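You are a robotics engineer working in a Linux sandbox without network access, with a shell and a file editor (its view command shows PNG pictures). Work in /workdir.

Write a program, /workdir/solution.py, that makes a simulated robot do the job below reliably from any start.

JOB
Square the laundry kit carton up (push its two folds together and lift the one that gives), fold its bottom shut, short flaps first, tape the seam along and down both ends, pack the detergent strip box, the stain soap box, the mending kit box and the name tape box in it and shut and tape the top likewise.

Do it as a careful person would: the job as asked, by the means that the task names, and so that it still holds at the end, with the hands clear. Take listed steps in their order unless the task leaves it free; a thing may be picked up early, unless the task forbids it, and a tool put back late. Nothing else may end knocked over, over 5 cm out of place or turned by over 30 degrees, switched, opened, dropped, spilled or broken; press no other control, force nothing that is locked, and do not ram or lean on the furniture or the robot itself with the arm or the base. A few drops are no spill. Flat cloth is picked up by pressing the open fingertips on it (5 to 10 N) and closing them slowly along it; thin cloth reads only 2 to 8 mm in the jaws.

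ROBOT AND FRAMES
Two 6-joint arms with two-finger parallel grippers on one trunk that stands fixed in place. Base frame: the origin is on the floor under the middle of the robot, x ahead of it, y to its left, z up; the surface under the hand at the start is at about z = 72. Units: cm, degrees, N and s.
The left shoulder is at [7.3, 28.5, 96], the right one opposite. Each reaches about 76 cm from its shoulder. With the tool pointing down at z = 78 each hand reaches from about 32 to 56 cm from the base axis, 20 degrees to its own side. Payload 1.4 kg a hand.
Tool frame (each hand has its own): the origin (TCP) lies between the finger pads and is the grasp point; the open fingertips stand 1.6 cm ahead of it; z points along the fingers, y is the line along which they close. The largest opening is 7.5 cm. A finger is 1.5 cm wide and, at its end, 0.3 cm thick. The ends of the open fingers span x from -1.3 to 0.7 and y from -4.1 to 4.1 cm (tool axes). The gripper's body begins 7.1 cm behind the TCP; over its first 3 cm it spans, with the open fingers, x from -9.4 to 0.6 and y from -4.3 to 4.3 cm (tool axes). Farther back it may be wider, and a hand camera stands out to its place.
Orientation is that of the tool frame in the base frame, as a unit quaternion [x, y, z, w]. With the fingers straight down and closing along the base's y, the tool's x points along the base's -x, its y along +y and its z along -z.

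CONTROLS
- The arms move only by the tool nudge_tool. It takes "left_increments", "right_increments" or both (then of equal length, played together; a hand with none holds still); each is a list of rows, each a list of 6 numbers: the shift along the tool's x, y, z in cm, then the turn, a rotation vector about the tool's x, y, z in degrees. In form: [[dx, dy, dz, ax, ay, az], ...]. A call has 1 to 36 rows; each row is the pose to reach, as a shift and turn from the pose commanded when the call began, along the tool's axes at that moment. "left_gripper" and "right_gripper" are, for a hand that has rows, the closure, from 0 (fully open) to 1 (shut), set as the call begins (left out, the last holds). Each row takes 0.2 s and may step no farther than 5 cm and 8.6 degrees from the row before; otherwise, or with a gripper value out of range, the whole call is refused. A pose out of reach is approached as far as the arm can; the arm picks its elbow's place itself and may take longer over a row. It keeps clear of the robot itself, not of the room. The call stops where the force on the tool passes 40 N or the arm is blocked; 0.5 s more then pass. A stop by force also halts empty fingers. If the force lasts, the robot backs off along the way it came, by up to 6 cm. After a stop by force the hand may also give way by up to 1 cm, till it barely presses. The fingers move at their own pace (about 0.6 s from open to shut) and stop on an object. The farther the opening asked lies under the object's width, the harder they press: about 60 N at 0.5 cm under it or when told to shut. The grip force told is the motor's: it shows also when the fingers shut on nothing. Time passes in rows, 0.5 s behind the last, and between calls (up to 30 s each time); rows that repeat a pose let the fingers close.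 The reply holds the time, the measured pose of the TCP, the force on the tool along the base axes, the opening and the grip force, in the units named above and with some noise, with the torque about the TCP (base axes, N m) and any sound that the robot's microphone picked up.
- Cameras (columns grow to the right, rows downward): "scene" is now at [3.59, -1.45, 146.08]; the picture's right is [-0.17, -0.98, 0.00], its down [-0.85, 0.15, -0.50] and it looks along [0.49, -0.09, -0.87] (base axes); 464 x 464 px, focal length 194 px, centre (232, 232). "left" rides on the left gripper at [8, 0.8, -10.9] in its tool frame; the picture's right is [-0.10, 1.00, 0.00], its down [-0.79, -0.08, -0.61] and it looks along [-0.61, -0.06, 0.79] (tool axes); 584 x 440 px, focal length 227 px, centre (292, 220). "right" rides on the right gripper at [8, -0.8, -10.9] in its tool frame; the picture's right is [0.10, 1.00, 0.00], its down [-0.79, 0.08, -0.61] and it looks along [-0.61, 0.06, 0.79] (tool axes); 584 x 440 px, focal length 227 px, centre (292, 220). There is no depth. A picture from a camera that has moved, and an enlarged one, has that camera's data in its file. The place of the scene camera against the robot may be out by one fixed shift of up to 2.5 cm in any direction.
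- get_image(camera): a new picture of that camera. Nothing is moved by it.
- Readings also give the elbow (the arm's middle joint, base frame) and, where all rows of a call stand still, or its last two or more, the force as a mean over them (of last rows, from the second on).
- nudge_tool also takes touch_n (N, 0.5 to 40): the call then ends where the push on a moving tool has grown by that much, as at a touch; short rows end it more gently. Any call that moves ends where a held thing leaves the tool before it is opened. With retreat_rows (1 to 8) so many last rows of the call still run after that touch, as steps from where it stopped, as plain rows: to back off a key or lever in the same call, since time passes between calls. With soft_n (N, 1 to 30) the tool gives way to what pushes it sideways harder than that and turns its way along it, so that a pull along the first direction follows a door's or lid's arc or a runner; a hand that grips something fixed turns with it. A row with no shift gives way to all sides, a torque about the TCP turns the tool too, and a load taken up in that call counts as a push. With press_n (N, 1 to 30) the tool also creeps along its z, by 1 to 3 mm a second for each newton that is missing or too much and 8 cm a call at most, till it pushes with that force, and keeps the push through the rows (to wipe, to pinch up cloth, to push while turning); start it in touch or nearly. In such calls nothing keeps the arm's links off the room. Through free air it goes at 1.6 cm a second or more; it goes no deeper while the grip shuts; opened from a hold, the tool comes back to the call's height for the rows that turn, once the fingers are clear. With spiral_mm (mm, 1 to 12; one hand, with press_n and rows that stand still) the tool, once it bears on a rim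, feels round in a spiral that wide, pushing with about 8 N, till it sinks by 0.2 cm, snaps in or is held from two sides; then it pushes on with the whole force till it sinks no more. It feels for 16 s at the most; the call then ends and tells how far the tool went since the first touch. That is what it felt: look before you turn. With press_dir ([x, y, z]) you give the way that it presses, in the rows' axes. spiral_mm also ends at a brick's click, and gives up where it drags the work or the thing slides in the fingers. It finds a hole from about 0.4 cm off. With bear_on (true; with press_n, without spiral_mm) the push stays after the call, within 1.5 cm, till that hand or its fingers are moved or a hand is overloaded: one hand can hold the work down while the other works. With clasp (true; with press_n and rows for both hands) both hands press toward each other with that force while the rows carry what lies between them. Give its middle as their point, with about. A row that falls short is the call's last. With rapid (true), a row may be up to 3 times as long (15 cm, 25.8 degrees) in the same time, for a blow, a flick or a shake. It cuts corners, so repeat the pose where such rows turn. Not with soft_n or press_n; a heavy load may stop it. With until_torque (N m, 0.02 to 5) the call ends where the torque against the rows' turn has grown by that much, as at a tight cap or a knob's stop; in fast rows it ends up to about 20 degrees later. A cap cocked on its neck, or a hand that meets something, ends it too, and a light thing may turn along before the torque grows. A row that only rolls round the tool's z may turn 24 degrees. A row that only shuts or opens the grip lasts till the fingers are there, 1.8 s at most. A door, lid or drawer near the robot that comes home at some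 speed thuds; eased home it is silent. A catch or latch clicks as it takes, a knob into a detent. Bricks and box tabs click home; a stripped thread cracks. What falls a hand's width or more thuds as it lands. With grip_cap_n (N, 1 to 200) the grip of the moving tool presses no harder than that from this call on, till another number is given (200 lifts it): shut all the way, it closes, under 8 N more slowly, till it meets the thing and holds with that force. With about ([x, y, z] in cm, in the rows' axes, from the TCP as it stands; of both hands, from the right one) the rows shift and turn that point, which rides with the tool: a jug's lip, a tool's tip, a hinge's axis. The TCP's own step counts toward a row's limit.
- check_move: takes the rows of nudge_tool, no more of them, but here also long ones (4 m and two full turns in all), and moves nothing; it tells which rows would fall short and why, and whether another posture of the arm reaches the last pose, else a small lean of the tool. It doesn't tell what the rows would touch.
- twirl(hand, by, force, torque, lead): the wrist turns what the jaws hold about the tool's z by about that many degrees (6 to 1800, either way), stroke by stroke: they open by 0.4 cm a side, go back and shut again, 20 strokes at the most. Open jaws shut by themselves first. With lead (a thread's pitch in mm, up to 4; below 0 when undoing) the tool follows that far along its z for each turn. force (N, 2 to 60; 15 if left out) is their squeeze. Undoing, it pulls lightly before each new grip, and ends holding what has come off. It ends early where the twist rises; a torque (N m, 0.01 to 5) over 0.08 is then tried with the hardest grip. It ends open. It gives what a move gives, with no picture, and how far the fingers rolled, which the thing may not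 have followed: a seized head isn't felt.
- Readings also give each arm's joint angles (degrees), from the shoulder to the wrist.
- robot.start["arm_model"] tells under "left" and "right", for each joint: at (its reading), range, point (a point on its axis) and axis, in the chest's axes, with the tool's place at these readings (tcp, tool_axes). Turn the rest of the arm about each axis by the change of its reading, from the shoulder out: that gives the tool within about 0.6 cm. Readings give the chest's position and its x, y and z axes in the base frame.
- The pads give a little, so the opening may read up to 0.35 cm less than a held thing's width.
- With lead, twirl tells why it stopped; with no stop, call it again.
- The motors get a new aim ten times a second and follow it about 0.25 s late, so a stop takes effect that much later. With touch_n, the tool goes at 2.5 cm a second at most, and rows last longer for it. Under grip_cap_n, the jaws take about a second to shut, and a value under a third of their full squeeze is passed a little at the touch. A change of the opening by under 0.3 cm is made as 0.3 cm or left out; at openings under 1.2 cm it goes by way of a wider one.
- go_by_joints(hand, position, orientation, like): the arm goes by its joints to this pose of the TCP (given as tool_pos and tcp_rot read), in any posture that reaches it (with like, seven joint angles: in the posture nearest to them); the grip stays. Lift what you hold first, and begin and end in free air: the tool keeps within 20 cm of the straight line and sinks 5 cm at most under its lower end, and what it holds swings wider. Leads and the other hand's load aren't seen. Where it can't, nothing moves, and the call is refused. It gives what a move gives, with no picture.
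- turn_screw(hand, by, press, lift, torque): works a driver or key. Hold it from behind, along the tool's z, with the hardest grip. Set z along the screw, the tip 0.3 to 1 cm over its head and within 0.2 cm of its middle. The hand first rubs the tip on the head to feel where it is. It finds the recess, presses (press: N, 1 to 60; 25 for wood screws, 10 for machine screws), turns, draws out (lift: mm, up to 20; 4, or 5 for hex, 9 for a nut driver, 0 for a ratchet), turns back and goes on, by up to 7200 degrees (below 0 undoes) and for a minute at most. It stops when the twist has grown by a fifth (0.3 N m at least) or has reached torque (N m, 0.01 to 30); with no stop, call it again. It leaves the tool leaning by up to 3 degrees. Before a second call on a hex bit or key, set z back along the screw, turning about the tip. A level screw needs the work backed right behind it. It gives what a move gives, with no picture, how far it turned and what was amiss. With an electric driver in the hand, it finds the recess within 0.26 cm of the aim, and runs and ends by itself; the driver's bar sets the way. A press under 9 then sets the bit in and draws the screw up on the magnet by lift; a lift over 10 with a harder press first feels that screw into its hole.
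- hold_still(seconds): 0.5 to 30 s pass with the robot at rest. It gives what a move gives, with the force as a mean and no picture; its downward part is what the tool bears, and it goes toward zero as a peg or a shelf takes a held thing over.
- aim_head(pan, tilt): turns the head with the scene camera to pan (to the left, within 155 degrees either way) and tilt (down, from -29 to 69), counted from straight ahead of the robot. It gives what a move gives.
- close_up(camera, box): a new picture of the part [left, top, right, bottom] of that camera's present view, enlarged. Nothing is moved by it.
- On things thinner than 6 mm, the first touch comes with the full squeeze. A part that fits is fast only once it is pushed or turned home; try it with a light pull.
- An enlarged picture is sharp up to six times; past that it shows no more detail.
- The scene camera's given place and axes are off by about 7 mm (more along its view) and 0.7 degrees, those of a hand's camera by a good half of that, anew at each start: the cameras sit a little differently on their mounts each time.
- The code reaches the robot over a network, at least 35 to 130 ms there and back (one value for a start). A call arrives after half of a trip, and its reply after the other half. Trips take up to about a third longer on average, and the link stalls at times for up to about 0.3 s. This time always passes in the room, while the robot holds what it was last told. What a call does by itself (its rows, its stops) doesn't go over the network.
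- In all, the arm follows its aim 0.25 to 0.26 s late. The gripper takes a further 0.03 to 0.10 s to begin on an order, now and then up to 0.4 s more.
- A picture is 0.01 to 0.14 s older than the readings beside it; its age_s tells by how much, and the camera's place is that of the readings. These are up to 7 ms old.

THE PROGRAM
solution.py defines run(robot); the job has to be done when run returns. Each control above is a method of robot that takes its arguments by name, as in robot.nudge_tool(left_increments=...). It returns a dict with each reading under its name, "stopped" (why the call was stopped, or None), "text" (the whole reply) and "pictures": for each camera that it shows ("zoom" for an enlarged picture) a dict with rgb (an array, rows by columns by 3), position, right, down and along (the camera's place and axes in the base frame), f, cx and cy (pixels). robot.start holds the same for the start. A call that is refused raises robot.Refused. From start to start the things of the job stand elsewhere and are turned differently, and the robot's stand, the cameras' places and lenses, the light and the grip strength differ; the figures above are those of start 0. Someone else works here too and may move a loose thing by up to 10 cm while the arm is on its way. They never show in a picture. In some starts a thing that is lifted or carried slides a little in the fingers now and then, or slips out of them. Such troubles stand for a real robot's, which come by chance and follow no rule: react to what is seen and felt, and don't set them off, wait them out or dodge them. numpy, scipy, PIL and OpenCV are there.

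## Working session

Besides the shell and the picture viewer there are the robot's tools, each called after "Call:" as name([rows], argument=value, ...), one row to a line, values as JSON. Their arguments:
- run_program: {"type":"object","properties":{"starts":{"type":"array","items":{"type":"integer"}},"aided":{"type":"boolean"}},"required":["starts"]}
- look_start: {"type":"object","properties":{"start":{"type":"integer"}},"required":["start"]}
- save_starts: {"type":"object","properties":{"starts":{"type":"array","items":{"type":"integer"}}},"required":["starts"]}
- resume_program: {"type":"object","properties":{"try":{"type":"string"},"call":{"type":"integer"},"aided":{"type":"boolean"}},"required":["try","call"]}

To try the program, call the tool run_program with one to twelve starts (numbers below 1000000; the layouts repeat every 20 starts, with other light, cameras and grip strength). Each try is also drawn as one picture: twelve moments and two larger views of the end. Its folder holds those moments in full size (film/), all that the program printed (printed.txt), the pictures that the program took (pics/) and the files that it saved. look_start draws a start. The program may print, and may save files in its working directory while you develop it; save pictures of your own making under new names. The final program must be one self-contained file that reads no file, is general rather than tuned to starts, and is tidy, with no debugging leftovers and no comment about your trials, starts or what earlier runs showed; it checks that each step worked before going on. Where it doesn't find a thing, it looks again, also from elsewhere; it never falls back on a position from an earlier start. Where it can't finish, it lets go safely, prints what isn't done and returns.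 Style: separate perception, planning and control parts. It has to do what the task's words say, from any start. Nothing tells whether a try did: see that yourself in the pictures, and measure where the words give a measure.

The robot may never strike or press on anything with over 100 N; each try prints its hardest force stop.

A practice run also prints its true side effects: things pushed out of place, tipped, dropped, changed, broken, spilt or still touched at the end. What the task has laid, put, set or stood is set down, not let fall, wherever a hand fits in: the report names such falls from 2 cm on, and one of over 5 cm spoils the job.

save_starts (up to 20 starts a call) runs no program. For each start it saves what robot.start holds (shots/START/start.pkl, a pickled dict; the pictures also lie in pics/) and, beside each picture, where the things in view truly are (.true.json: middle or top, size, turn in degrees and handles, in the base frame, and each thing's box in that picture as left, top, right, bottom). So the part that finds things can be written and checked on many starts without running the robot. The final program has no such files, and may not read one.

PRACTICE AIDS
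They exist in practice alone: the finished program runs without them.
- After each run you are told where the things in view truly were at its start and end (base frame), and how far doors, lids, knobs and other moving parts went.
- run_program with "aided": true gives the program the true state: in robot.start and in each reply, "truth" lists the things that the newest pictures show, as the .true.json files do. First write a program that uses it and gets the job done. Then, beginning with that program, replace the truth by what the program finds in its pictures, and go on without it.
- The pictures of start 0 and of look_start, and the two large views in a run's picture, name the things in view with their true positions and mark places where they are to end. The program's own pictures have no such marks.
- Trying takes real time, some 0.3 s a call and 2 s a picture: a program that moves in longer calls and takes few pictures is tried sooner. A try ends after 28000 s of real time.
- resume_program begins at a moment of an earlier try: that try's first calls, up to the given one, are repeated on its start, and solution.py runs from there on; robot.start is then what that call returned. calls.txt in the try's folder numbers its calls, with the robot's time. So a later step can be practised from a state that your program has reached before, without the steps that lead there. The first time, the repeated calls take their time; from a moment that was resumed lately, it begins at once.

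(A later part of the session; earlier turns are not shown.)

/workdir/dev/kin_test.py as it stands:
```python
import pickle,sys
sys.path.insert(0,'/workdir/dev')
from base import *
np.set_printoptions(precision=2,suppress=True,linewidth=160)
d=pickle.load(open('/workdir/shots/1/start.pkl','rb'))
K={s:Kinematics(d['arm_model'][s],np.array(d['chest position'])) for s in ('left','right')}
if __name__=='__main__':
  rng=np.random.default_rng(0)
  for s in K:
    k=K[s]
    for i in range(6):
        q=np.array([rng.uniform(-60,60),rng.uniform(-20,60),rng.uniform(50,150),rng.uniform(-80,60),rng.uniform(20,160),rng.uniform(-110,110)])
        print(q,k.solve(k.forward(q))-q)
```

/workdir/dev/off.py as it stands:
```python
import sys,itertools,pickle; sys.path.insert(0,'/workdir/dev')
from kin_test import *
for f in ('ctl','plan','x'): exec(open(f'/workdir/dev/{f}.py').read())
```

```bash
cd /workdir; cat lib/f_cell.py lib/g_square.py
```

```text
# ======================================================================================
# The work cell: where things are, looking at them and moving among them
# ======================================================================================

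class Cell(Rig):
    """The robot together with what it knows of its surroundings."""

    def __init__(self, robot):
        super().__init__(robot)
        self.board, self.carton, self.gun, self.packets = None, None, None, {}
        self.margin = 4.0
        self.scene_error = np.zeros(6)
        self.lenses = {'scene': View(robot.start['pictures']['scene'])}
        for side, arm in self.arms.items():
            far_off = shifted(arm.pose, 200 * Z)
            own = limbs(arm.balls() + [0, 0, 200, 0])[:3]
            self.lenses[side] = View(robot.start['pictures'][side], own, far_off @ arm.mount)

    # ---- planning

    def loose(self, but=()):
        return [thing for thing in (self.carton, self.gun, *self.packets.values())
                if thing is not None and not any(thing is skipped for skipped in but)]

    def obstacles(self, but=()):
        return fences(self.board.foot, self.margin) + [
            Cluster(placed(thing.foot, Gun.BALLS)) if isinstance(thing, Gun) else Block(*thing.bounds())
            for thing in self.loose(but)]

    def ranked(self, side, options, way, opening=0.0, but=(), touch=(), avoid=(), load=None):
        arm = self.arms[side]
        return choose(arm.kin, options, way, opening, self.obstacles(but) + list(avoid), touch, arm.load if load is None else load)

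    def plan(self, side, options, way, least=-0.5, **limits):
        """The option for which the poses `way(*option)` leave one arm the most room."""
        _, left, choice, _ = self.ranked(side, options, way, **limits)[0]
        if left < least:
            raise Failed(f'the {side} arm has no room for its next move')
        return choice

    def rank_both(self, left, right, opening=0.0, **limits):
        """The room left and the best options for two arms at once; each is given as (options, way)."""
        ranked = [self.ranked(side, *task, opening=opening, **limits) for side, task in (('left', left), ('right', right))]
        return choose_pair([self.left.kin, self.right.kin], ranked, opening)

    def plan_both(self, left, right, least=-0.5, **limits):
        left, *choices = self.rank_both(left, right, **limits)
        if left < least:
            raise Failed('the arms have no room for their next move')
        return choices

    # ---- moving

    def go(self, side, goal, opening=None, but=(), **options):
        """Take one hand to a pose through free air."""
        arm = self.arms[side]
        width = arm.width if opening is None else max(opening, arm.width)
        for _ in range(3):
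            start, end = arm.kin.solve(arm.aim), arm.kin.solve(goal)
            if arm.kin.margin(end) < -3:
                raise Failed(f'the {side} hand cannot reach where it is needed')
            avoid = self.obstacles(but) + [Block(self.board.foot, [60, 60, 0.01]), Cluster(self.other(side).balls())]
            postures, left = route(arm.kin, arm.q if np.isnan(start).any() else start, end, width, avoid, arm.load)
            needed = arm.kin.balls(np.linspace(arm.q, end, 5), width, arm.load)
            if (left < 0.5 or avoid[-1].distance(needed[-1]) < 1) and self.make_way(self.other(side).side, needed):
                continue
            if not self.follow(side, postures, goal, grip=None if opening is None else {side: opening}, **options):
                return
            self.move(**{side: shifted(arm.pose, 3 * Z)}, speed=8)
        raise Failed(f'the {side} arm is blocked')

    def go_both(self, left, right, opening=None, **options):
        """Take both hands to their poses, together if the straight ways are free."""
        goals = {'left': left, 'right': right}
        ways = {side: np.linspace(arm.kin.solve(arm.aim), arm.kin.solve(goals[side]), 24) for side, arm in self.arms.items()}
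        balls = {side: arm.kin.balls(ways[side], OPEN, arm.load) for side, arm in self.arms.items()}
        rooms = [room(arm.kin, ways[side], OPEN, self.obstacles(), load=arm.load) for side, arm in self.arms.items()]
        if all(r.min() > min(2.5, r[0] - 0.3, r[-1] - 0.3) for r in rooms + [apart(balls['left'], balls['right']) - 1]):
            n = max(2, int(max(np.abs(way[-1] - way[0]).max() for way in ways.values()) / 5.5) + 2)
            rows = {side: list(arm.kin.forward(np.linspace(ways[side][0], ways[side][-1], n)[1:-1])) + [goals[side]]
                    for side, arm in self.arms.items()}
            grip = None if opening is None else dict.fromkeys(self.arms, opening)
            if not self.move(**rows, **{'speed': 22, 'spin': 42, 'grip': grip, **options}):
                return
        first = max(self.arms, key=lambda side: apart(balls[side][-1], self.other(side).balls()))
        for side in (first, self.other(first).side):
            self.go(side, goals[side], opening, **options)

    def make_way(self, side, balls, wanted=5.0):
        """Move an idle arm off the space that the other one needs; True if it moved."""
        arm, needed = self.arms[side], Cluster(np.reshape(balls, (-1, 4)))
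        if arm.busy or needed.distance(arm.balls()) > wanted - 1:
            return False
        chance = np.random.default_rng(2)
        q = chance.uniform([-60, -45, 50, 10, 55, -60], [60, 30, 135, 78, 125, 60], (1500, 6))
        q[:, 0] += arm.kin.STRAIGHT[0] + 20 * arm.way * -arm.kin.signs[0]
        avoid = self.obstacles() + [Cluster(self.other(side).balls())]
        free = room(arm.kin, q, arm.width, avoid, load=arm.load)
        q, free = q[free > 2], free[free > 2]
        if not len(q):
            return False
        merit = np.minimum(needed.distance(arm.kin.balls(q, arm.width, arm.load)), wanted + 2) + np.minimum(free, 4)
        best = q[np.argmax(merit - 0.02 * np.abs(q - arm.q).sum(1))]
        return not self.follow(side, route(arm.kin, arm.q, best, arm.width, avoid, arm.load)[0], arm.kin.forward(best))

    # ---- looking

    def view_of(self, camera, picture):
        robot = []
        for side, arm in self.arms.items():
            balls = arm.balls()
            robot += limbs(balls)[:3 if side == camera else None] + ([] if arm.load is None else [balls[-len(arm.load):]])
        if camera == 'scene':
            view = View(picture, robot, corrected(camera_pose(picture), self.scene_error))
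        else:
            view = View(picture, robot, self.arms[camera].pose @ self.arms[camera].mount)
            view.posture = self.arms[camera].q
        view.camera = camera
        return view

    def view(self, camera):
        return self.view_of(camera, self.call('get_image', camera=camera)['pictures'][camera])

    def overview(self, points, spare=6.0):
        """The part of the scene camera's picture round some points, enlarged; None if they lie outside it."""
        lens = self.lenses['scene']
        pixels = lens.project(points, corrected(lens.T, self.scene_error))
        low, high = pixels.min(0), pixels.max(0)
        half = min(max((high - low).max() / 2 + spare * lens.scale(points.mean(0)), 45), lens.size.min() / 2)
        middle = np.clip((low + high) / 2, half, lens.size - half)
        if np.abs(middle - (low + high) / 2).max() > half:
            return None
        box = [int(n) for n in (*(middle - half), *(middle + half))]
        return self.view_of('scene', self.call('close_up', camera='scene', box=box)['pictures']['zoom'])

    def glance(self, shape, spare=6.0):
        """Views of a shape from where the cameras are now."""
        points = shape.corners()
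        views = [self.overview(points, spare)]
        for side, arm in self.arms.items():
            lens = self.lenses[side]
            if lens.look_up(lens.clear, lens.project(points, arm.pose @ arm.mount)).mean() > 0.25:
                views.append(self.view(side))
        return [view for view in views if view is not None]

    def vantage(self, side, points, unlike=(), avoid=(), **where):
        """A pose from which a hand sees the points, near its present one and unlike the given postures."""
        arm = self.arms[side]
        q, merit = vantages(arm.kin, arm.mount, self.lenses[side], points, self.obstacles() + list(avoid), **where)
        if not len(q):
            return None
        merit -= 0.004 * np.abs(q - arm.q).sum(1)
        for taken in unlike:
            merit -= 4 * np.exp(-np.sum(((q - taken) / [22, 30, 30, 30, 22, 45]) ** 2, 1))
        return arm.kin.forward(q[np.argmax(merit)])

    def look_from(self, side, points, **where):
        other = self.other(side)
        T = self.vantage(side, points, avoid=[Cluster(other.balls() + [0, 0, 0, 1])], **where)
        if T is None:
            self.make_way(other.side, np.column_stack([points + 15 * Z, np.full(len(points), 10)]))
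            T = self.vantage(side, points, avoid=[Cluster(other.balls())], **where)
        if T is not None:
            self.go(side, T, OPEN if self.arms[side].load is None else None, hold=2)
        return self.view(side)

    def back_off(self, shape, elsewhere=False):
        """Take both hands to where they see a shape and do not hide it from the scene camera."""
        T, half = shape.bounds()
        points, eye = apply(T, CORNERS * (half + [2, 2, 0])), self.lenses['scene'].T[:3, 3]
        sight = Cluster(np.array([[*(T[:3, 3] * (1 - s) + eye * s), 9 * (1 - s)] for s in np.linspace(0.15, 0.8, 8)]))
        goals, avoid = {}, [sight]
        for side in ('right', 'left'):
            arm = self.arms[side]
            goal = self.vantage(side, points, [arm.q] * elsewhere, avoid, near=30, far=52, steep=45)
            goals[side] = arm.aim if goal is None else goal
            avoid.append(Cluster(arm.kin.balls(arm.kin.solve(goals[side]), OPEN) + [0, 0, 0, 1]))
        self.go_both(**goals, opening=OPEN, hold=2)

    def watch(self, shape, elsewhere=False):
        self.back_off(shape, elsewhere)
        return self.glance(shape, 10)

    def patch(self, x, y, half_x, half_y, height=0.0):
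        """Points over a part of the board."""
        return apply(self.board.foot, [[x + i * half_x, y + j * half_y, height] for i in (-1, 0, 1) for j in (-1, 0, 1)])

    def find_carton(self, expected, span=5.0, turn=12.0, **doubts):
        """Look at the carton, from more places if need be, and fit it; returns the views."""
        self.carton, views = expected, []
        for attempt in range(3):
            views += self.watch(expected, elsewhere=attempt > 0)
            found, rating = fitted(expected, views, span + 5 * attempt, turn + 15 * attempt, self.loose([expected]), **doubts)
            if rating > 0.5:
                self.carton = found
                return views
        raise Failed('the carton is not seen as it should be')

    # ---- the first survey

    def survey(self):
        """Find the board and the things on it, and calibrate the arms and cameras on them."""
        views = [self.view_of(camera, picture) for camera, picture in self.robot.start['pictures'].items()]
        carton = search(Carton(36, -12, 70, 'lying', spread=2), views, (22, 16), 50, 3, 2.5)[0]
        carton = search(carton, views, 4, 8, 1.5, 2)[0]
        board = search(Board(carton['x'], carton['y'], carton['yaw'] - 90), views, (8, 0), 24, 2, 2, [carton])[0]
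        self.board, self.carton = board, Carton(carton['x'], carton['y'], carton['yaw'], 'stilts')
        self.gun = Gun(*apply(board.foot, [3, -33, 0])[:2], board['yaw'])
        views = []
        for side, places in (('right', ((0, 0, 14, 20), (0, 0, 12, 18), (0, 6, 14, 18), (0, -8, 14, 16), (0, -26, 15, 18))),
                             ('left', ((0, 0, 14, 20), (0, 0, 12, 18), (0, -3, 14, 18), (0, 12, 14, 16), (2, 30, 16, 16)))):
            for place in places:
                if side == 'right' and not views:
                    self.make_way('left', np.column_stack([self.patch(-6, -6, 8, 10, 25), np.full(9, 8)]))
                taken = [view.posture for view in views if view.camera == side]
                views.append(self.look_from(side, self.patch(*place), unlike=taken, near=28, far=48))
        self.board, self.carton = self.calibrate(board, carton, views)
        self.margin = 0.0
        self.back_off(self.carton)
        self.calibrate_scene()
        self.gun = None
        views.append(self.view('scene'))
        self.gun = self.find(Gun(*apply(self.board.foot, [3, -30, 0])[:2], self.board['yaw']), 'right', (12, 14), 45, views)
        for name in Packet.KINDS:
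            guess = Packet(*apply(self.board.foot, [3, 30, 0])[:2], self.board['yaw'], name)
            self.packets[name] = self.find(guess, 'left', (22, 18), 90, views[-3:])

    def find(self, guess, side, span, turn, views):
        """Find a thing in some views or, failing that, in fresh ones of one hand."""
        others = [thing for thing in self.loose() if thing.COLOURS != guess.COLOURS]
        found, best = guess, 0.0
        for attempt in range(4):
            fit, rating = fitted(guess, views, span, turn, others)
            if rating > best:
                found, best = fit, rating
            if best > 0.5 or (attempt and best > 0.35):
                return found
            wide = guess.foot @ pose(p=[0, 0, 1]), np.append(np.broadcast_to(span, 2) * 0.7, 1)
            points = apply(wide[0], CORNERS * wide[1]) if attempt % 2 or best < 0.2 else found.corners()
            taken = [view.posture for view in views if view.camera == side]
            views = views[-2:] + [self.look_from(side, points, unlike=taken, near=24, far=44)]
        raise Failed(f'the {getattr(guess, "name", "tape gun")} is not found')

    def calibrate(self, board, carton, views):
        """Fit the joints' offsets, the cameras' mounts, the board and the carton to many views at once."""
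        place = dict(x=5, y=5, yaw=8)
        spreads = np.tile([1.2, 1.5, 1.5, 3, 2, 2, 0.25, 0.25, 0.25, 0.3, 0.3, 0.3], 2)
        for _ in range(2):
            carton = search(carton, views, 12, 20, 2, 2)[0]
        board = search(board, views, (6, 8), 10, 1.5, 2, [carton])[0]
        for slack, reaches in ((4, (24, 20, 16, 12, 9, 6, 4)), (1, (12, 8, 6, 4, 3)), (1, (5, 3, 2, 2))):
            if slack == 1:
                board = search(board, views, (0, 20), 0, 0.5, 0.5, [carton])[0]
            for view in views:
                points, axes, _ = self.arms[view.camera].kin.chain(view.posture)
                view.coupling = np.zeros((6, 24))
                own = view.coupling[:, :12] if view.camera == 'left' else view.coupling[:, 12:]
                own[:3, :6], own[3:, :6] = np.radians(np.cross(axes, view.T[:3, 3] - points)).T, axes.T
                own[:3, 6:9] = own[3:, 9:] = view.T[:3, :3]
                view.doubt = np.array([0.1, 0.1, 0.1, 0.25, 0.25, 0.25]) * slack
            (board, carton), common, _ = refine([board, carton], [place, place], views, reaches, common=spreads)
            for arm, own in zip((self.left, self.right), common.reshape(2, 12)):
                arm.calibrate(own[:6], pose(spun(own[9:]), own[6:9]))
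                for view in views:
                    if view.camera == arm.side:
                        view.posture = view.posture + own[:6]
                        view.T = arm.kin.forward(view.posture) @ arm.mount
            spreads = spreads * 0.4
        for view in views:
            view.doubt = View.DOUBT
        return board, carton

    def calibrate_scene(self):
        """Find how far the scene camera is off, from where it sees the board and the flat carton."""
        view = self.overview(self.carton.corners(), 25)
        seen = search(search(self.carton, [view], 6, 4, 1.2, 1.5)[0], [view], 1.2, 2, 0.4, 0.8)[0]
        guess = np.append(self.carton.foot[:3, 3] - seen.foot[:3, 3], [0, 0, 0])
        view.doubt = np.array([1.5, 1.5, 1.5, 0.7, 0.7, 0.7])
        self.scene_error = refine([self.board, self.carton], [{}, {}], [view], (10, 8, 6, 4, 3, 2), errors=guess)[2][0]


# ======================================================================================
# Skills
# ======================================================================================

LYING_X = 39.0
WORK_PLACE = np.array([36.5, -9.0])


class Squaring(Cell):
    """Opening the flat carton into a square tube."""
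    FACE = np.array([-0.3, 0.95, -0.6])

    def square_up(self):
        for attempt in range(7):
            if self.carton['spread'] < 60 and not self.raise_fold(26 + 2 * min(attempt, 3)):
                self.find_tube(self.carton, 10, 15)
                continue
            self.overfold(min(10 + 7 * attempt, 30))
            if self.carton['spread'] > 86 - attempt:
                return
        raise Failed('the carton is not squared up')

    def floor_wall(self):
        """A frame under the wall that the tube lies on, x along the tube and y to the left."""
        return self.carton.foot @ pose(rot(Z, -90), [7.5 * cos(self.carton['spread']), 0, 0])

    def find_tube(self, expected, span, turn):
        self.carton = expected
        floor = self.floor_wall()[:3, 3]
        views = self.watch(expected)
        tubes = [self.tube_on(floor, expected['yaw'], spread) for spread in (2, 20, 40, 60, 76, 90, 104)]
        tubes = [search(tube, views, (span, 4), turn, 1.6)[0] for tube in tubes]
        best = max(tubes, key=lambda tube: quality(tube, views, 0.8))
        best = scan(fitted(best, views, 2, 4)[0], 'spread', best['spread'] + np.arange(-8, 9, 2), views)
        self.carton, rating = fitted(best.changed(spread=max(best['spread'], 2)), views, 1, 2, spread=4)
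        if rating < 0.5:
            self.find_carton(best, spread=10)

    @staticmethod
    def tube_on(floor, yaw, spread):
        x, y, _ = floor - rot(Z, yaw) @ X * 7.5 * cos(spread)
        return Carton(x, y, yaw, 'lying', spread=spread)

    def raise_fold(self, push):
        """Push the folds together and lift the right one till the walls stand; False if it did not give."""
        B, yaw, spread = self.floor_wall(), self.carton['yaw'], self.carton['spread']
        inward, standing = B[:3, 1], self.tube_on(B[:3, 3], yaw, 90)
        ahead, aside, _ = apply(inv(B), self.board.foot[:3, 3])
        outward, drift = np.clip((LYING_X - B[0, 3]) / B[0, 0], 0, max(0.0, ahead + 7)), min(0.0, aside + 1.5)
        first = spread if spread > 9 else 0.0

        def left(turn, lean, angle=0.0, y=11.3, z=0.0, force=0.0, down=0.0):
            T = B @ tip_at(rot(X, -np.interp(angle, (35, 85), (13, 33))) @ tool_down(turn, lean), [0, y, z])
            return self.left.kin.straining(T, -force * inward - down * Z)

        def right(turn, lean, angle=0.0, radius=15.3, z=0.0, force=0.0):
            R = rot(X, 12 - 0.05 * angle) @ tool_down(turn, lean + 0.1 * angle)
            T = B @ tip_at(R, [0, -11 - radius * cos(angle), z + radius * sin(angle)])
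            return self.right.kin.straining(T, force * inward)

        def give_up():
            self.move(*([shifted(arm.pose, up * Z + 1.5 * arm.way * inward) for up in (0.5, 7)] for arm in self.arms.values()), speed=8)
            return False

        l = self.plan('left', variants((0, 12), (10, 0, 20, 30)), lambda *c: [left(*c, 85), left(*c, 85, 12.3, 5)],
                      but=self.loose(), touch=[Block(*standing.bounds())], least=-1.5)
        r = self.plan('right', variants((0, -12, -25), (15, 8, 0, -6)), lambda *c: [right(*c, 0, 16.5), right(*c), right(*c, 90, 14)],
                      but=[self.carton], least=-1.5)
        finger = np.vstack([placed(left(*l, angle, 13), hand_balls(0)) for angle in (0, 85)])
        if any(Block(*packet.bounds()).distance(finger) < 0.3 for packet in self.packets.values()):
            self.go('left', shifted(left(*l, 0, 10.8), 7 * Z), 0.0)
            self.move(left=[left(*l, 0, y, z) for y, z in ((10.8, 1.7), (13, 1.4), (16, 1.2), (12.3, 3))], speed=5)
        self.go_both(left(*l, first, 12.3, 5), right(*r, first, 16.8, 5), 0.0)
        self.servo(left(*l, first, 12.3, 2), right(*r, first, 16.8, 0 if first else 2), tries=2, speed=8)
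        floors = [0.0, 0.0]
        for i, arm in enumerate((self.left,) if first else (self.left, self.right)):
            self.move(**{arm.side: shifted(arm.aim, -4 * Z)}, speed=2, touch_n=8)
            floors[i] = max(arm.tip[2] - BOARD_Z, -0.8)
        zl, zr = floors
        if max(floors) > 1.0:
            return give_up()
        self.move(left(*l, first, 12.3, zl, 0, 2), right(*r, first, 16.5, zr + 0.2), speed=3, hold=1)
        self.move(left(*l, first, 11.3, zl, 3, 3), right(*r, first, 15.3, zr + 0.3, 3), speed=3, hold=1)
        squeezes = (10, 0.3, 2, 0), (10, 0.3, 2, outward), (push, 0.3, 4, 0), (push, 2.7, 4, 0)
        for force, lift, down, slide in () if first else squeezes:
            B = B @ pose(p=slide * X)
            self.carton = self.tube_on(B[:3, 3], yaw, 2)
            stopped = self.move(left(*l, 0, 11.3, zl, force, down), right(*r, 0, 15.3, zr + lift, force), speed=4 if lift < 1 else 2, hold=1)
            if stopped or min(self.left.force @ inward, -self.right.force @ inward) < 0.5 * force:
                return give_up()
        arc = [step for step in ((18, 15.2, 14), (28, 15, 10), (40, 14.7, 7), (55, 14.4, 4), (70, 14.1, 2), (85, 13.5, 1)) if step[0] > first]
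        if self.move([left(*l, angle, 11.3, zl + 0.003 * angle, max(force, 2), 2) for angle, _, force in arc],
                     [right(*r, angle, radius, zr + 0.2, force) for angle, radius, force in arc], speed=5):
            return give_up()
        self.move([left(*l, 85, 11.3 + y, zl + 0.7, 3) for y in (0, drift)], [shifted(self.right.aim, y * inward) for y in (0, drift)], speed=4)
        self.carton = self.tube_on(apply(B, [0, drift, 0]), yaw, 85)
        self.left.busy = True
        return True

    def overfold(self, seconds, angle=146):
        """Lean the walls past the square, so that they spring back to it."""
        B = self.floor_wall()

        def right(yaw, lean, tilt, a, radius=14.3):
            R = rot(X, -tilt) @ tool_down(yaw, lean)
            return B @ tip_at(R, [0, -10.8 - radius * cos(a), radius * sin(a)], self.FACE)

        r = self.plan('right', variants((0, 15, -15), (28, 20, 36, 12), (25, 18, 10)),
                      lambda *c: [right(*c, a) for a in (70, 102, angle)], but=self.loose(), least=-1.5)
        if self.left.busy:
            self.left.busy = False
            self.move(right=right(*r, 102, 14.6), speed=4, spin=20)
            self.move(left=[shifted(self.left.aim, apply(B, v) - B[:3, 3]) for v in ([0, 3, 3], [0, 18, 13])], speed=10)
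        else:
            self.go('right', right(*r, 62, 19), 0.0)
            self.move(right=[right(*r, 72, 14.8), right(*r, 102, 14.6)], speed=6)
        self.make_way('left', self.right.kin.balls(self.right.kin.solve(np.array([right(*r, a) for a in (110, angle)]))), 4)
        self.move(right=[right(*r, a) for a in (112, 125)], speed=5)
        self.move(right=[right(*r, a) for a in (138, angle + 8)], speed=2.5, touch_n=10)
        self.wait(seconds)
        self.move(right=[right(*r, a, 14.5) for a in (125, 110, 95, 85)] + [right(*r[:2], 10, 70, 17)], speed=6)
        self.move(right=shifted(self.right.aim, 5 * Z - 4 * B[:3, 1]))
        self.find_tube(self.tube_on(B[:3, 3], self.carton['yaw'], 90), 8, 10)
```

```bash
cd /workdir; cat lib/h_turn.py; cat dry.py off.py mk
```

```text
class Pinch:
    """One of two fingertips that carry the carton between them.

    `stages` lists the carton's motion so far and the hand's turn (a rotation vector), which it follows in part."""

    def __init__(self, arm, point, normal, stages, height):
        self.arm, self.point, self.normal, self.stages, self.height = arm, point, normal, stages, height
        self.toward = heading(-stages[len(stages) // 2][0][:3, :3] @ normal)
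        self.azimuth = heading(point - [*arm.kin.base, 0])

    def pose(self, yaw, lean, veer, share, stage=0, out=0.0, up=0.0, force=0.0):
        motion, turn = self.stages[stage]
        normal = motion[:3, :3] @ self.normal
        R = spun(share * turn * Z) @ spun(turn * (1, 1, 0)) @ leant(self.azimuth + yaw, lean, self.toward + veer)
        T = tip_at(R, apply(motion, self.point) + normal * (bulge(R, -normal, self.height) + out) + up * Z)
        return self.arm.kin.straining(T, -force * normal) if force else T

    def task(self, leans, veers, shares):
        options, last = [], len(self.stages) - 1
        for cost, choice in variants((0, 30, -30, 60, -60, 90, -90), leans, veers, shares):
            off = [apply(self.pose(*choice, k), TIP) - apply(self.stages[k][0], self.point) for k in (0, last)]
            options.append((0.5 * cost + 2.5 * max(0.0, np.linalg.norm(off, axis=1).max() - 0.9), choice))
        return options, lambda *c: [self.pose(*c, 0, 3, 5), *(self.pose(*c, k) for k in range(0, last + 1, 2)), self.pose(*c, last, 3, 5)]


HANGING = 35.0  # the tube's tilt when it hangs from a hinge of its roof


class Turning(Squaring):
    """Moving the carton about, standing it up and turning it over."""

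    def clearance(self, carton):
        """How far a carton would be from the other things, the platform and from overhanging the board."""
        T, half = carton.bounds()
        grid = np.array(list(itertools.product(np.linspace(-1, 1, 7), np.linspace(-1, 1, 7), (-0.95, -0.3, 0.4, 1))))
        balls = np.column_stack([apply(T, grid * half), np.zeros(len(grid))])
        over = np.abs(apply(inv(self.board.foot), balls[:, :3])[:, 0]).max() - 16.5
        return min(4.0 - over, *(obstacle.distance(balls) for obstacle in [PLATFORM, *self.obstacles([self.carton])]))

    def work_place(self):
        """Where the carton is worked on: within reach of both arms, with room to spin it."""
        def merit(place):
            spinning = min(self.clearance(Carton(*place, yaw, 'stilts')) for yaw in range(0, 180, 30))
            return min(spinning, 3.0) - 0.12 * np.linalg.norm((place - WORK_PLACE) * (2, 1))

        return max((apply(self.board.foot, [x, y, 0])[:2] for x in np.linspace(-3, 3, 5) for y in np.linspace(-10, 10, 9)), key=merit)

    def leftward(self, point):
        """The direction in which two hands best face each other across a point."""
        return unit(unit([*(self.left.kin.base - point[:2]), 0]) - unit([*(self.right.kin.base - point[:2]), 0]))

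    def plan_carry(self, points, stages, height, *options):
        """The room left, and both hands' pinches with their choices, for taking two opposite points through stages."""
        normal = unit(points[0] - points[1])
        way = 1 if (stages[len(stages) // 2][0][:3, :3] @ normal) @ self.leftward(points.mean(0)) > 0 else -1
        pinches = [Pinch(arm, point, sign * normal, stages, height)
                   for arm, point, sign in zip(self.arms.values(), points[::way], (way, -way))]
        left, *choices = self.rank_both(*(pinch.task(*options) for pinch in pinches), but=[self.carton])
        return left, pinches, choices

    def carry(self, pinches, choices, squeeze):
        """Close two fingertips on the carton, take it through their stages and let go."""
        def poses(*where):
            return [pinch.pose(*choice, *where) for pinch, choice in zip(pinches, choices)]

        last = len(pinches[0].stages) - 1
        self.go_both(*poses(0, 3, 5), 0.0)
        self.move(*poses(0, 2.5), speed=10)
        self.servo(*poses(0, 0.8), tries=1, speed=6)
        self.move(*poses(0, 0, 0, squeeze), speed=4, hold=1)
        ways = zip(*(poses(k, 0, 0, squeeze) for k in range(1, last + 1)))
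        if self.move(*map(list, ways), speed=6, spin=22, hold=2):
            away = unit(self.left.tip - self.right.tip)
            self.move(*([shifted(arm.pose, 3 * arm.way * away + up * Z) for up in (0, 5)] for arm in self.arms.values()), speed=8)
        else:
            self.move(*poses(last, 1.5), speed=4)
            self.move(*poses(last, 3, 5), speed=12)

    def plan_shift(self, start, goal):
        """The best plan for carrying the standing carton from start to goal."""
        turn, plans = goal['yaw'] - start['yaw'], []
        stages = [(level(*(start.foot[:2, 3] * (1 - s) + goal.foot[:2, 3] * s), start['yaw'] + turn * s, BOARD_Z + up) @ inv(start.foot),
                   Z * turn * (s - 0.5)) for s, up in zip((0, 0.02, 0.25, 0.5, 0.75, 0.98, 1), (0, 0.7, 0.7, 0.7, 0.7, 0.7, 0))]
        rise = start.bounds()[1][2] * 2 - start.rim
        for axis in (0, 1):
            normal = start.foot[:3, axis]
            if abs(stages[3][0][:3, :3] @ normal @ self.leftward(goal.foot[:3, 3])) > 0.45:
                points = start.foot[:3, 3] + (start.rim - 3) * Z + np.outer((1, -1), normal * HALF[axis])
                plans.append(self.plan_carry(points, stages, 3 + rise, (38, 28, 50), (0, 30, -30), (0.6, 0.9, 0.3)))
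        return max(plans, key=lambda plan: plan[0], default=(-99, None, None))

    def shift_to(self, x, y, yaw, within=(2.5, 9.0)):
        """Carry the standing carton to a place, stage by stage; `yaw` less the present one is the whole turn."""
        for _ in range(6):
            start = self.carton
            turn = yaw - start['yaw']
            if math.dist((x, y), (start['x'], start['y'])) < within[0] and abs(turn) < within[1]:
                return
            whole = 1 / math.ceil(max(abs(turn), 1) / 100)
            for share in (whole, 0.7 * whole, 0.45 * whole):
                step = start.changed(x=x, y=y, yaw=start['yaw'] + share * turn)
                left, pinches, choices = self.plan_shift(start, step)
                if left > 0:
                    break
            else:
                raise Failed('the hands cannot shift the carton')
            self.carry(pinches, choices, 5.0)
            self.find_carton(step, 5, 20)
        raise Failed('the carton does not get to its place')

    def plan_tipping(self, toward, place, turn, pinch, reach, height, roll=56.0):
        """A plan for tipping the carton toward a heading so that it ends at a place, turned a little.

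        It tips about the foot edge `reach` ahead of its middle; `pinch` is how far ahead of that middle and how high
        the short walls are held, and `height` how high its middle stands."""
        start = level(self.carton['x'], self.carton['y'], toward, BOARD_Z)
        edge, middle, stages = np.array([reach, 0, 0]), np.array([0, 0, height]), []
        down = level(*place, toward + turn, BOARD_Z) @ pose(p=[-height, 0, 0])
        landing = apply(down, rot(Y, roll) @ (middle - edge))
        for angle, s, up in ((0, 0, 0), (0.15 * roll, 0.1, 0.6), (0.4 * roll, 0.3, 1), (0.7 * roll, 0.6, 1), (roll, 1, 1),
                             (roll, 1, -0.2), (0.7 * roll + 27, 1, -0.3), (0.35 * roll + 58, 1, -0.3), (90, 1, -0.1)):
            R = rot(Z, toward + turn * s) @ rot(Y, angle)
            foot = down[:3, 3] if s == 1 else apply(start, middle) * (1 - s) + landing * s - R @ (middle - edge)
            motion = pose(R, [*foot[:2], BOARD_Z + up]) @ pose(p=-edge) @ inv(start)
            stages.append((motion, R[:, 1] * (min(angle, roll) - roll / 2) + Z * turn * (s - 0.5)))
        points = apply(start, [[pinch[0], side * HALF[0], pinch[1]] for side in (1, -1)])
        return self.plan_carry(points, stages, 12, (55, 45, 65, 35), (0, 20, -20, 40, -40), (0.6,))

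    def raising(self, place, toward):
        """The poses of the lying tube's middle as it is lifted by its near end, swung round and pivoted upright."""
        lying, reach = self.carton, WALL + FLAP

        def tilted(edge, yaw, tilt, up=0.0):
            return level(*edge, yaw, BOARD_Z + up) @ pose(rot(Y, tilt)) @ pose(p=[-reach, 0, HALF[1]])

        yaw, edge = lying['yaw'] - 90, place - HALF[1] * rot(Z, toward)[:2, 0]
        start = tilted(lying.foot[:2, 3] + reach * rot(Z, yaw)[:2, 0], yaw, 0)
        hanging, stages = tilted(edge, toward, HANGING, 1.5), [start]
        for s, tilt, up in ((0, 16, 0), (0, HANGING, 1.5), (0.33, HANGING, 1.5), (0.67, HANGING, 1.5)):
            T = tilted((0, 0), yaw + wrapped(toward - yaw) * s, tilt, up)
            T[:2, 3] = start[:2, 3] * (1 - s) + hanging[:2, 3] * s
            stages.append(T)
        return stages + [hanging] + [tilted(edge, toward, tilt) for tilt in np.linspace(HANGING, 90, 7)]

    def stand_up(self, place):
        """Take the lying tube by the roof's near flap, let it hang, and pivot it upright on its far end."""
        lying, plans = self.carton, []
        stages = {toward: self.raising(place, toward) for toward in (-80, -72, -90, 70, 80)}
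        hull = np.array(list(itertools.product(np.linspace(-1, 1, 9), np.linspace(-1, 1, 5), (-1, 1)))) * [WALL + FLAP, *HALF]
        hulls = {toward: np.column_stack([np.vstack([apply(T, hull) for T in way]), np.zeros(len(way) * len(hull))])
                 for toward, way in stages.items()}
        free = {toward: min(obstacle.distance(balls) for obstacle in [PLATFORM, *self.obstacles([lying])]) for toward, balls in hulls.items()}

        def way(along, veer, roll, bend, toward):
            z, y = rot(Z, veer) @ X, Z * roll
            grip = pose(np.column_stack([np.cross(y, z), y, z]), [-WALL - FLAP + 2.4, along, HALF[1] - PLY])
            start, bends = stages[toward][0], [bend, bend - 6] + [24] * 5 + [22, 20, 17, 14, 11, 8]
            bent = start @ shifted(turned(grip, Y, bend, grip[:3, 3]), 0.8 * Z)
            held = [T @ turned(grip, Y, angle, [-WALL, 0, HALF[1]]) for T, angle in zip(stages[toward], bends)]
            return [shifted(bent, -4.5 * start[:3, 0] + 3.5 * Z), bent, *held, shifted(held[-1], 4 * Z)]

        for side, arm in self.arms.items():
            options = variants(np.array([3, 0, 5.5, -3]) * arm.way, np.array([35, 50, 20, 62, 0]) * -arm.way, (1, -1), (30, 37, 44), stages)
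            options = [(0.5 * cost + 0.03 * choice[3] + max(0.0, 2 - free[choice[4]]), choice) for cost, choice in options]
            plans.append((*self.ranked(side, options, way, 5.0, but=[lying])[0][:3], side))
        _, left, choice, side = max(plans, key=lambda plan: plan[0])
        print('  stand', side, round(left, 1), np.array(choice), round(free[choice[4]], 1))
        if left < -0.5:
            raise Failed('no hand can stand the carton up')
        arm, poses = self.arms[side], way(*choice)
        self.make_way(self.other(side).side, np.vstack([*arm.kin.balls(arm.kin.solve(np.array(poses)), OPEN), hulls[choice[4]][::3]]))
        self.go(side, poses[0], 5.0)
        self.move(**{side: [shifted(poses[1], -2.5 * stages[choice[4]][0][:3, 0]), poses[1]]}, speed=8)
        self.move(**{side: poses[2]}, speed=3, grip={side: 0.0}, hold=2)
        self.move(**{side: poses[3:8]}, speed=8, spin=25, hold=3)
        self.move(**{side: shifted(poses[8], -2.5 * Z)}, speed=1.5, touch_n=4)
        low = np.clip(arm.aim[2, 3] - poses[8][2, 3], -2.5, 1.0) - 0.15
        self.move(**{side: [shifted(T, low * Z * k) for T, k in zip(poses[9:-1], (1, 1, 0.9, 0.7, 0.4, 0))]}, speed=5)
        self.move(**{side: shifted(arm.aim, -2 * Z)}, speed=2, touch_n=4)
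        self.move(**{side: arm.aim}, grip={side: 4.0}, hold=3)
        self.move(**{side: shifted(arm.aim, 7 * Z)}, speed=10)
        self.find_carton(Carton(*place, choice[4] - 90, 'stilts'), 6, 20, spread=6)
exec(open('/workdir/off.py').read())
for f in sorted(glob.glob('/workdir/lib/[g-m]_*.py')): exec(open(f).read())
def layout(s,cls):
    class R: start=pickle.load(open(f'/workdir/shots/{s}/start.pkl','rb'))
    T={}
    for k in (s,s+20):
      for f in glob.glob(f'/workdir/shots/{k}/pics/*.true.json'):
        j=json.load(open(f)); j=j if isinstance(j,list) else j.get('things',j)
        for t in j: T[t['name']]=t
    g=cls(R); b=T['black work board']; g.board=Board(*b['centre'][:2],b['yaw']+90); g.margin=0
    g.gun=Gun(*apply(g.board.foot,[4.05,-32.05,0])[:2],g.board['yaw'])
    g.packets={n:Packet(*T[n]['centre'][:2],T[n]['yaw'],n) for n in Packet.KINDS if n in T}
    x,y,_=apply(g.board.foot,[-1,1,0]); g.carton=Carton(x,y,g.board['yaw']+90,'lying')
    return g
import pickle,sys,glob,json,time,os
for f in ('a_','b_','c_','d_','e_','f_'): exec(open(glob.glob(f'/workdir/lib/{f}*.py')[0]).read())
np.set_printoptions(precision=2,suppress=True,linewidth=170)
_d=pickle.load(open('/workdir/shots/1/start.pkl','rb'))
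K={s:Kinematics(_d['arm_model'][s],np.array(_d['chest position'])) for s in ('left','right')}
def load(name):
    d=pickle.load(open(name+'.pkl','rb')); d['pic']['rgb']=cv2.imread(name+'.png')[...,::-1]
    v=View(d['pic'],(),d['T']); v.clear=np.unpackbits(d['clear'])[:v.clear.size].reshape(v.clear.shape); v.d=d; v.camera=d['cam']; v.posture=d['posture']; return v
def draw(v,shapes,T=None,scale=1):
    im=v.rgb.copy(); im[v.clear==0]=im[v.clear==0]//2+np.array([60,0,60],np.uint8); old=v.T
    im=cv2.resize(im,None,fx=scale,fy=scale,interpolation=cv2.INTER_CUBIC)
    if T is not None: v.T=T
    for i,s in enumerate(shapes):
        l=Outline(s,v,shapes[:i]+shapes[i+1:])
        for p in l.pixels: cv2.circle(im,tuple(int(x) for x in ((p+.5)*scale-.5)*16),20,(0,255,0),-1,cv2.LINE_AA,4)
    v.T=old; return im
def sheet(ims,cols,out='/workdir/v/m.png'):
    h=max(i.shape[0] for i in ims); w=max(i.shape[1] for i in ims); M=np.zeros((h*((len(ims)+cols-1)//cols),w*cols,3),np.uint8)
    for j,i in enumerate(ims): M[h*(j//cols):h*(j//cols)+i.shape[0],w*(j%cols):w*(j%cols)+i.shape[1]]=i
    cv2.imwrite(out,M[...,::-1])
#!/bin/bash
cd /workdir; f=""; for a in "$@"; do f="$f $(ls lib/$a*.py | head -1)"; done; cat $f > solution.py; python3 -c "import ast;ast.parse(open('solution.py').read())"
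```

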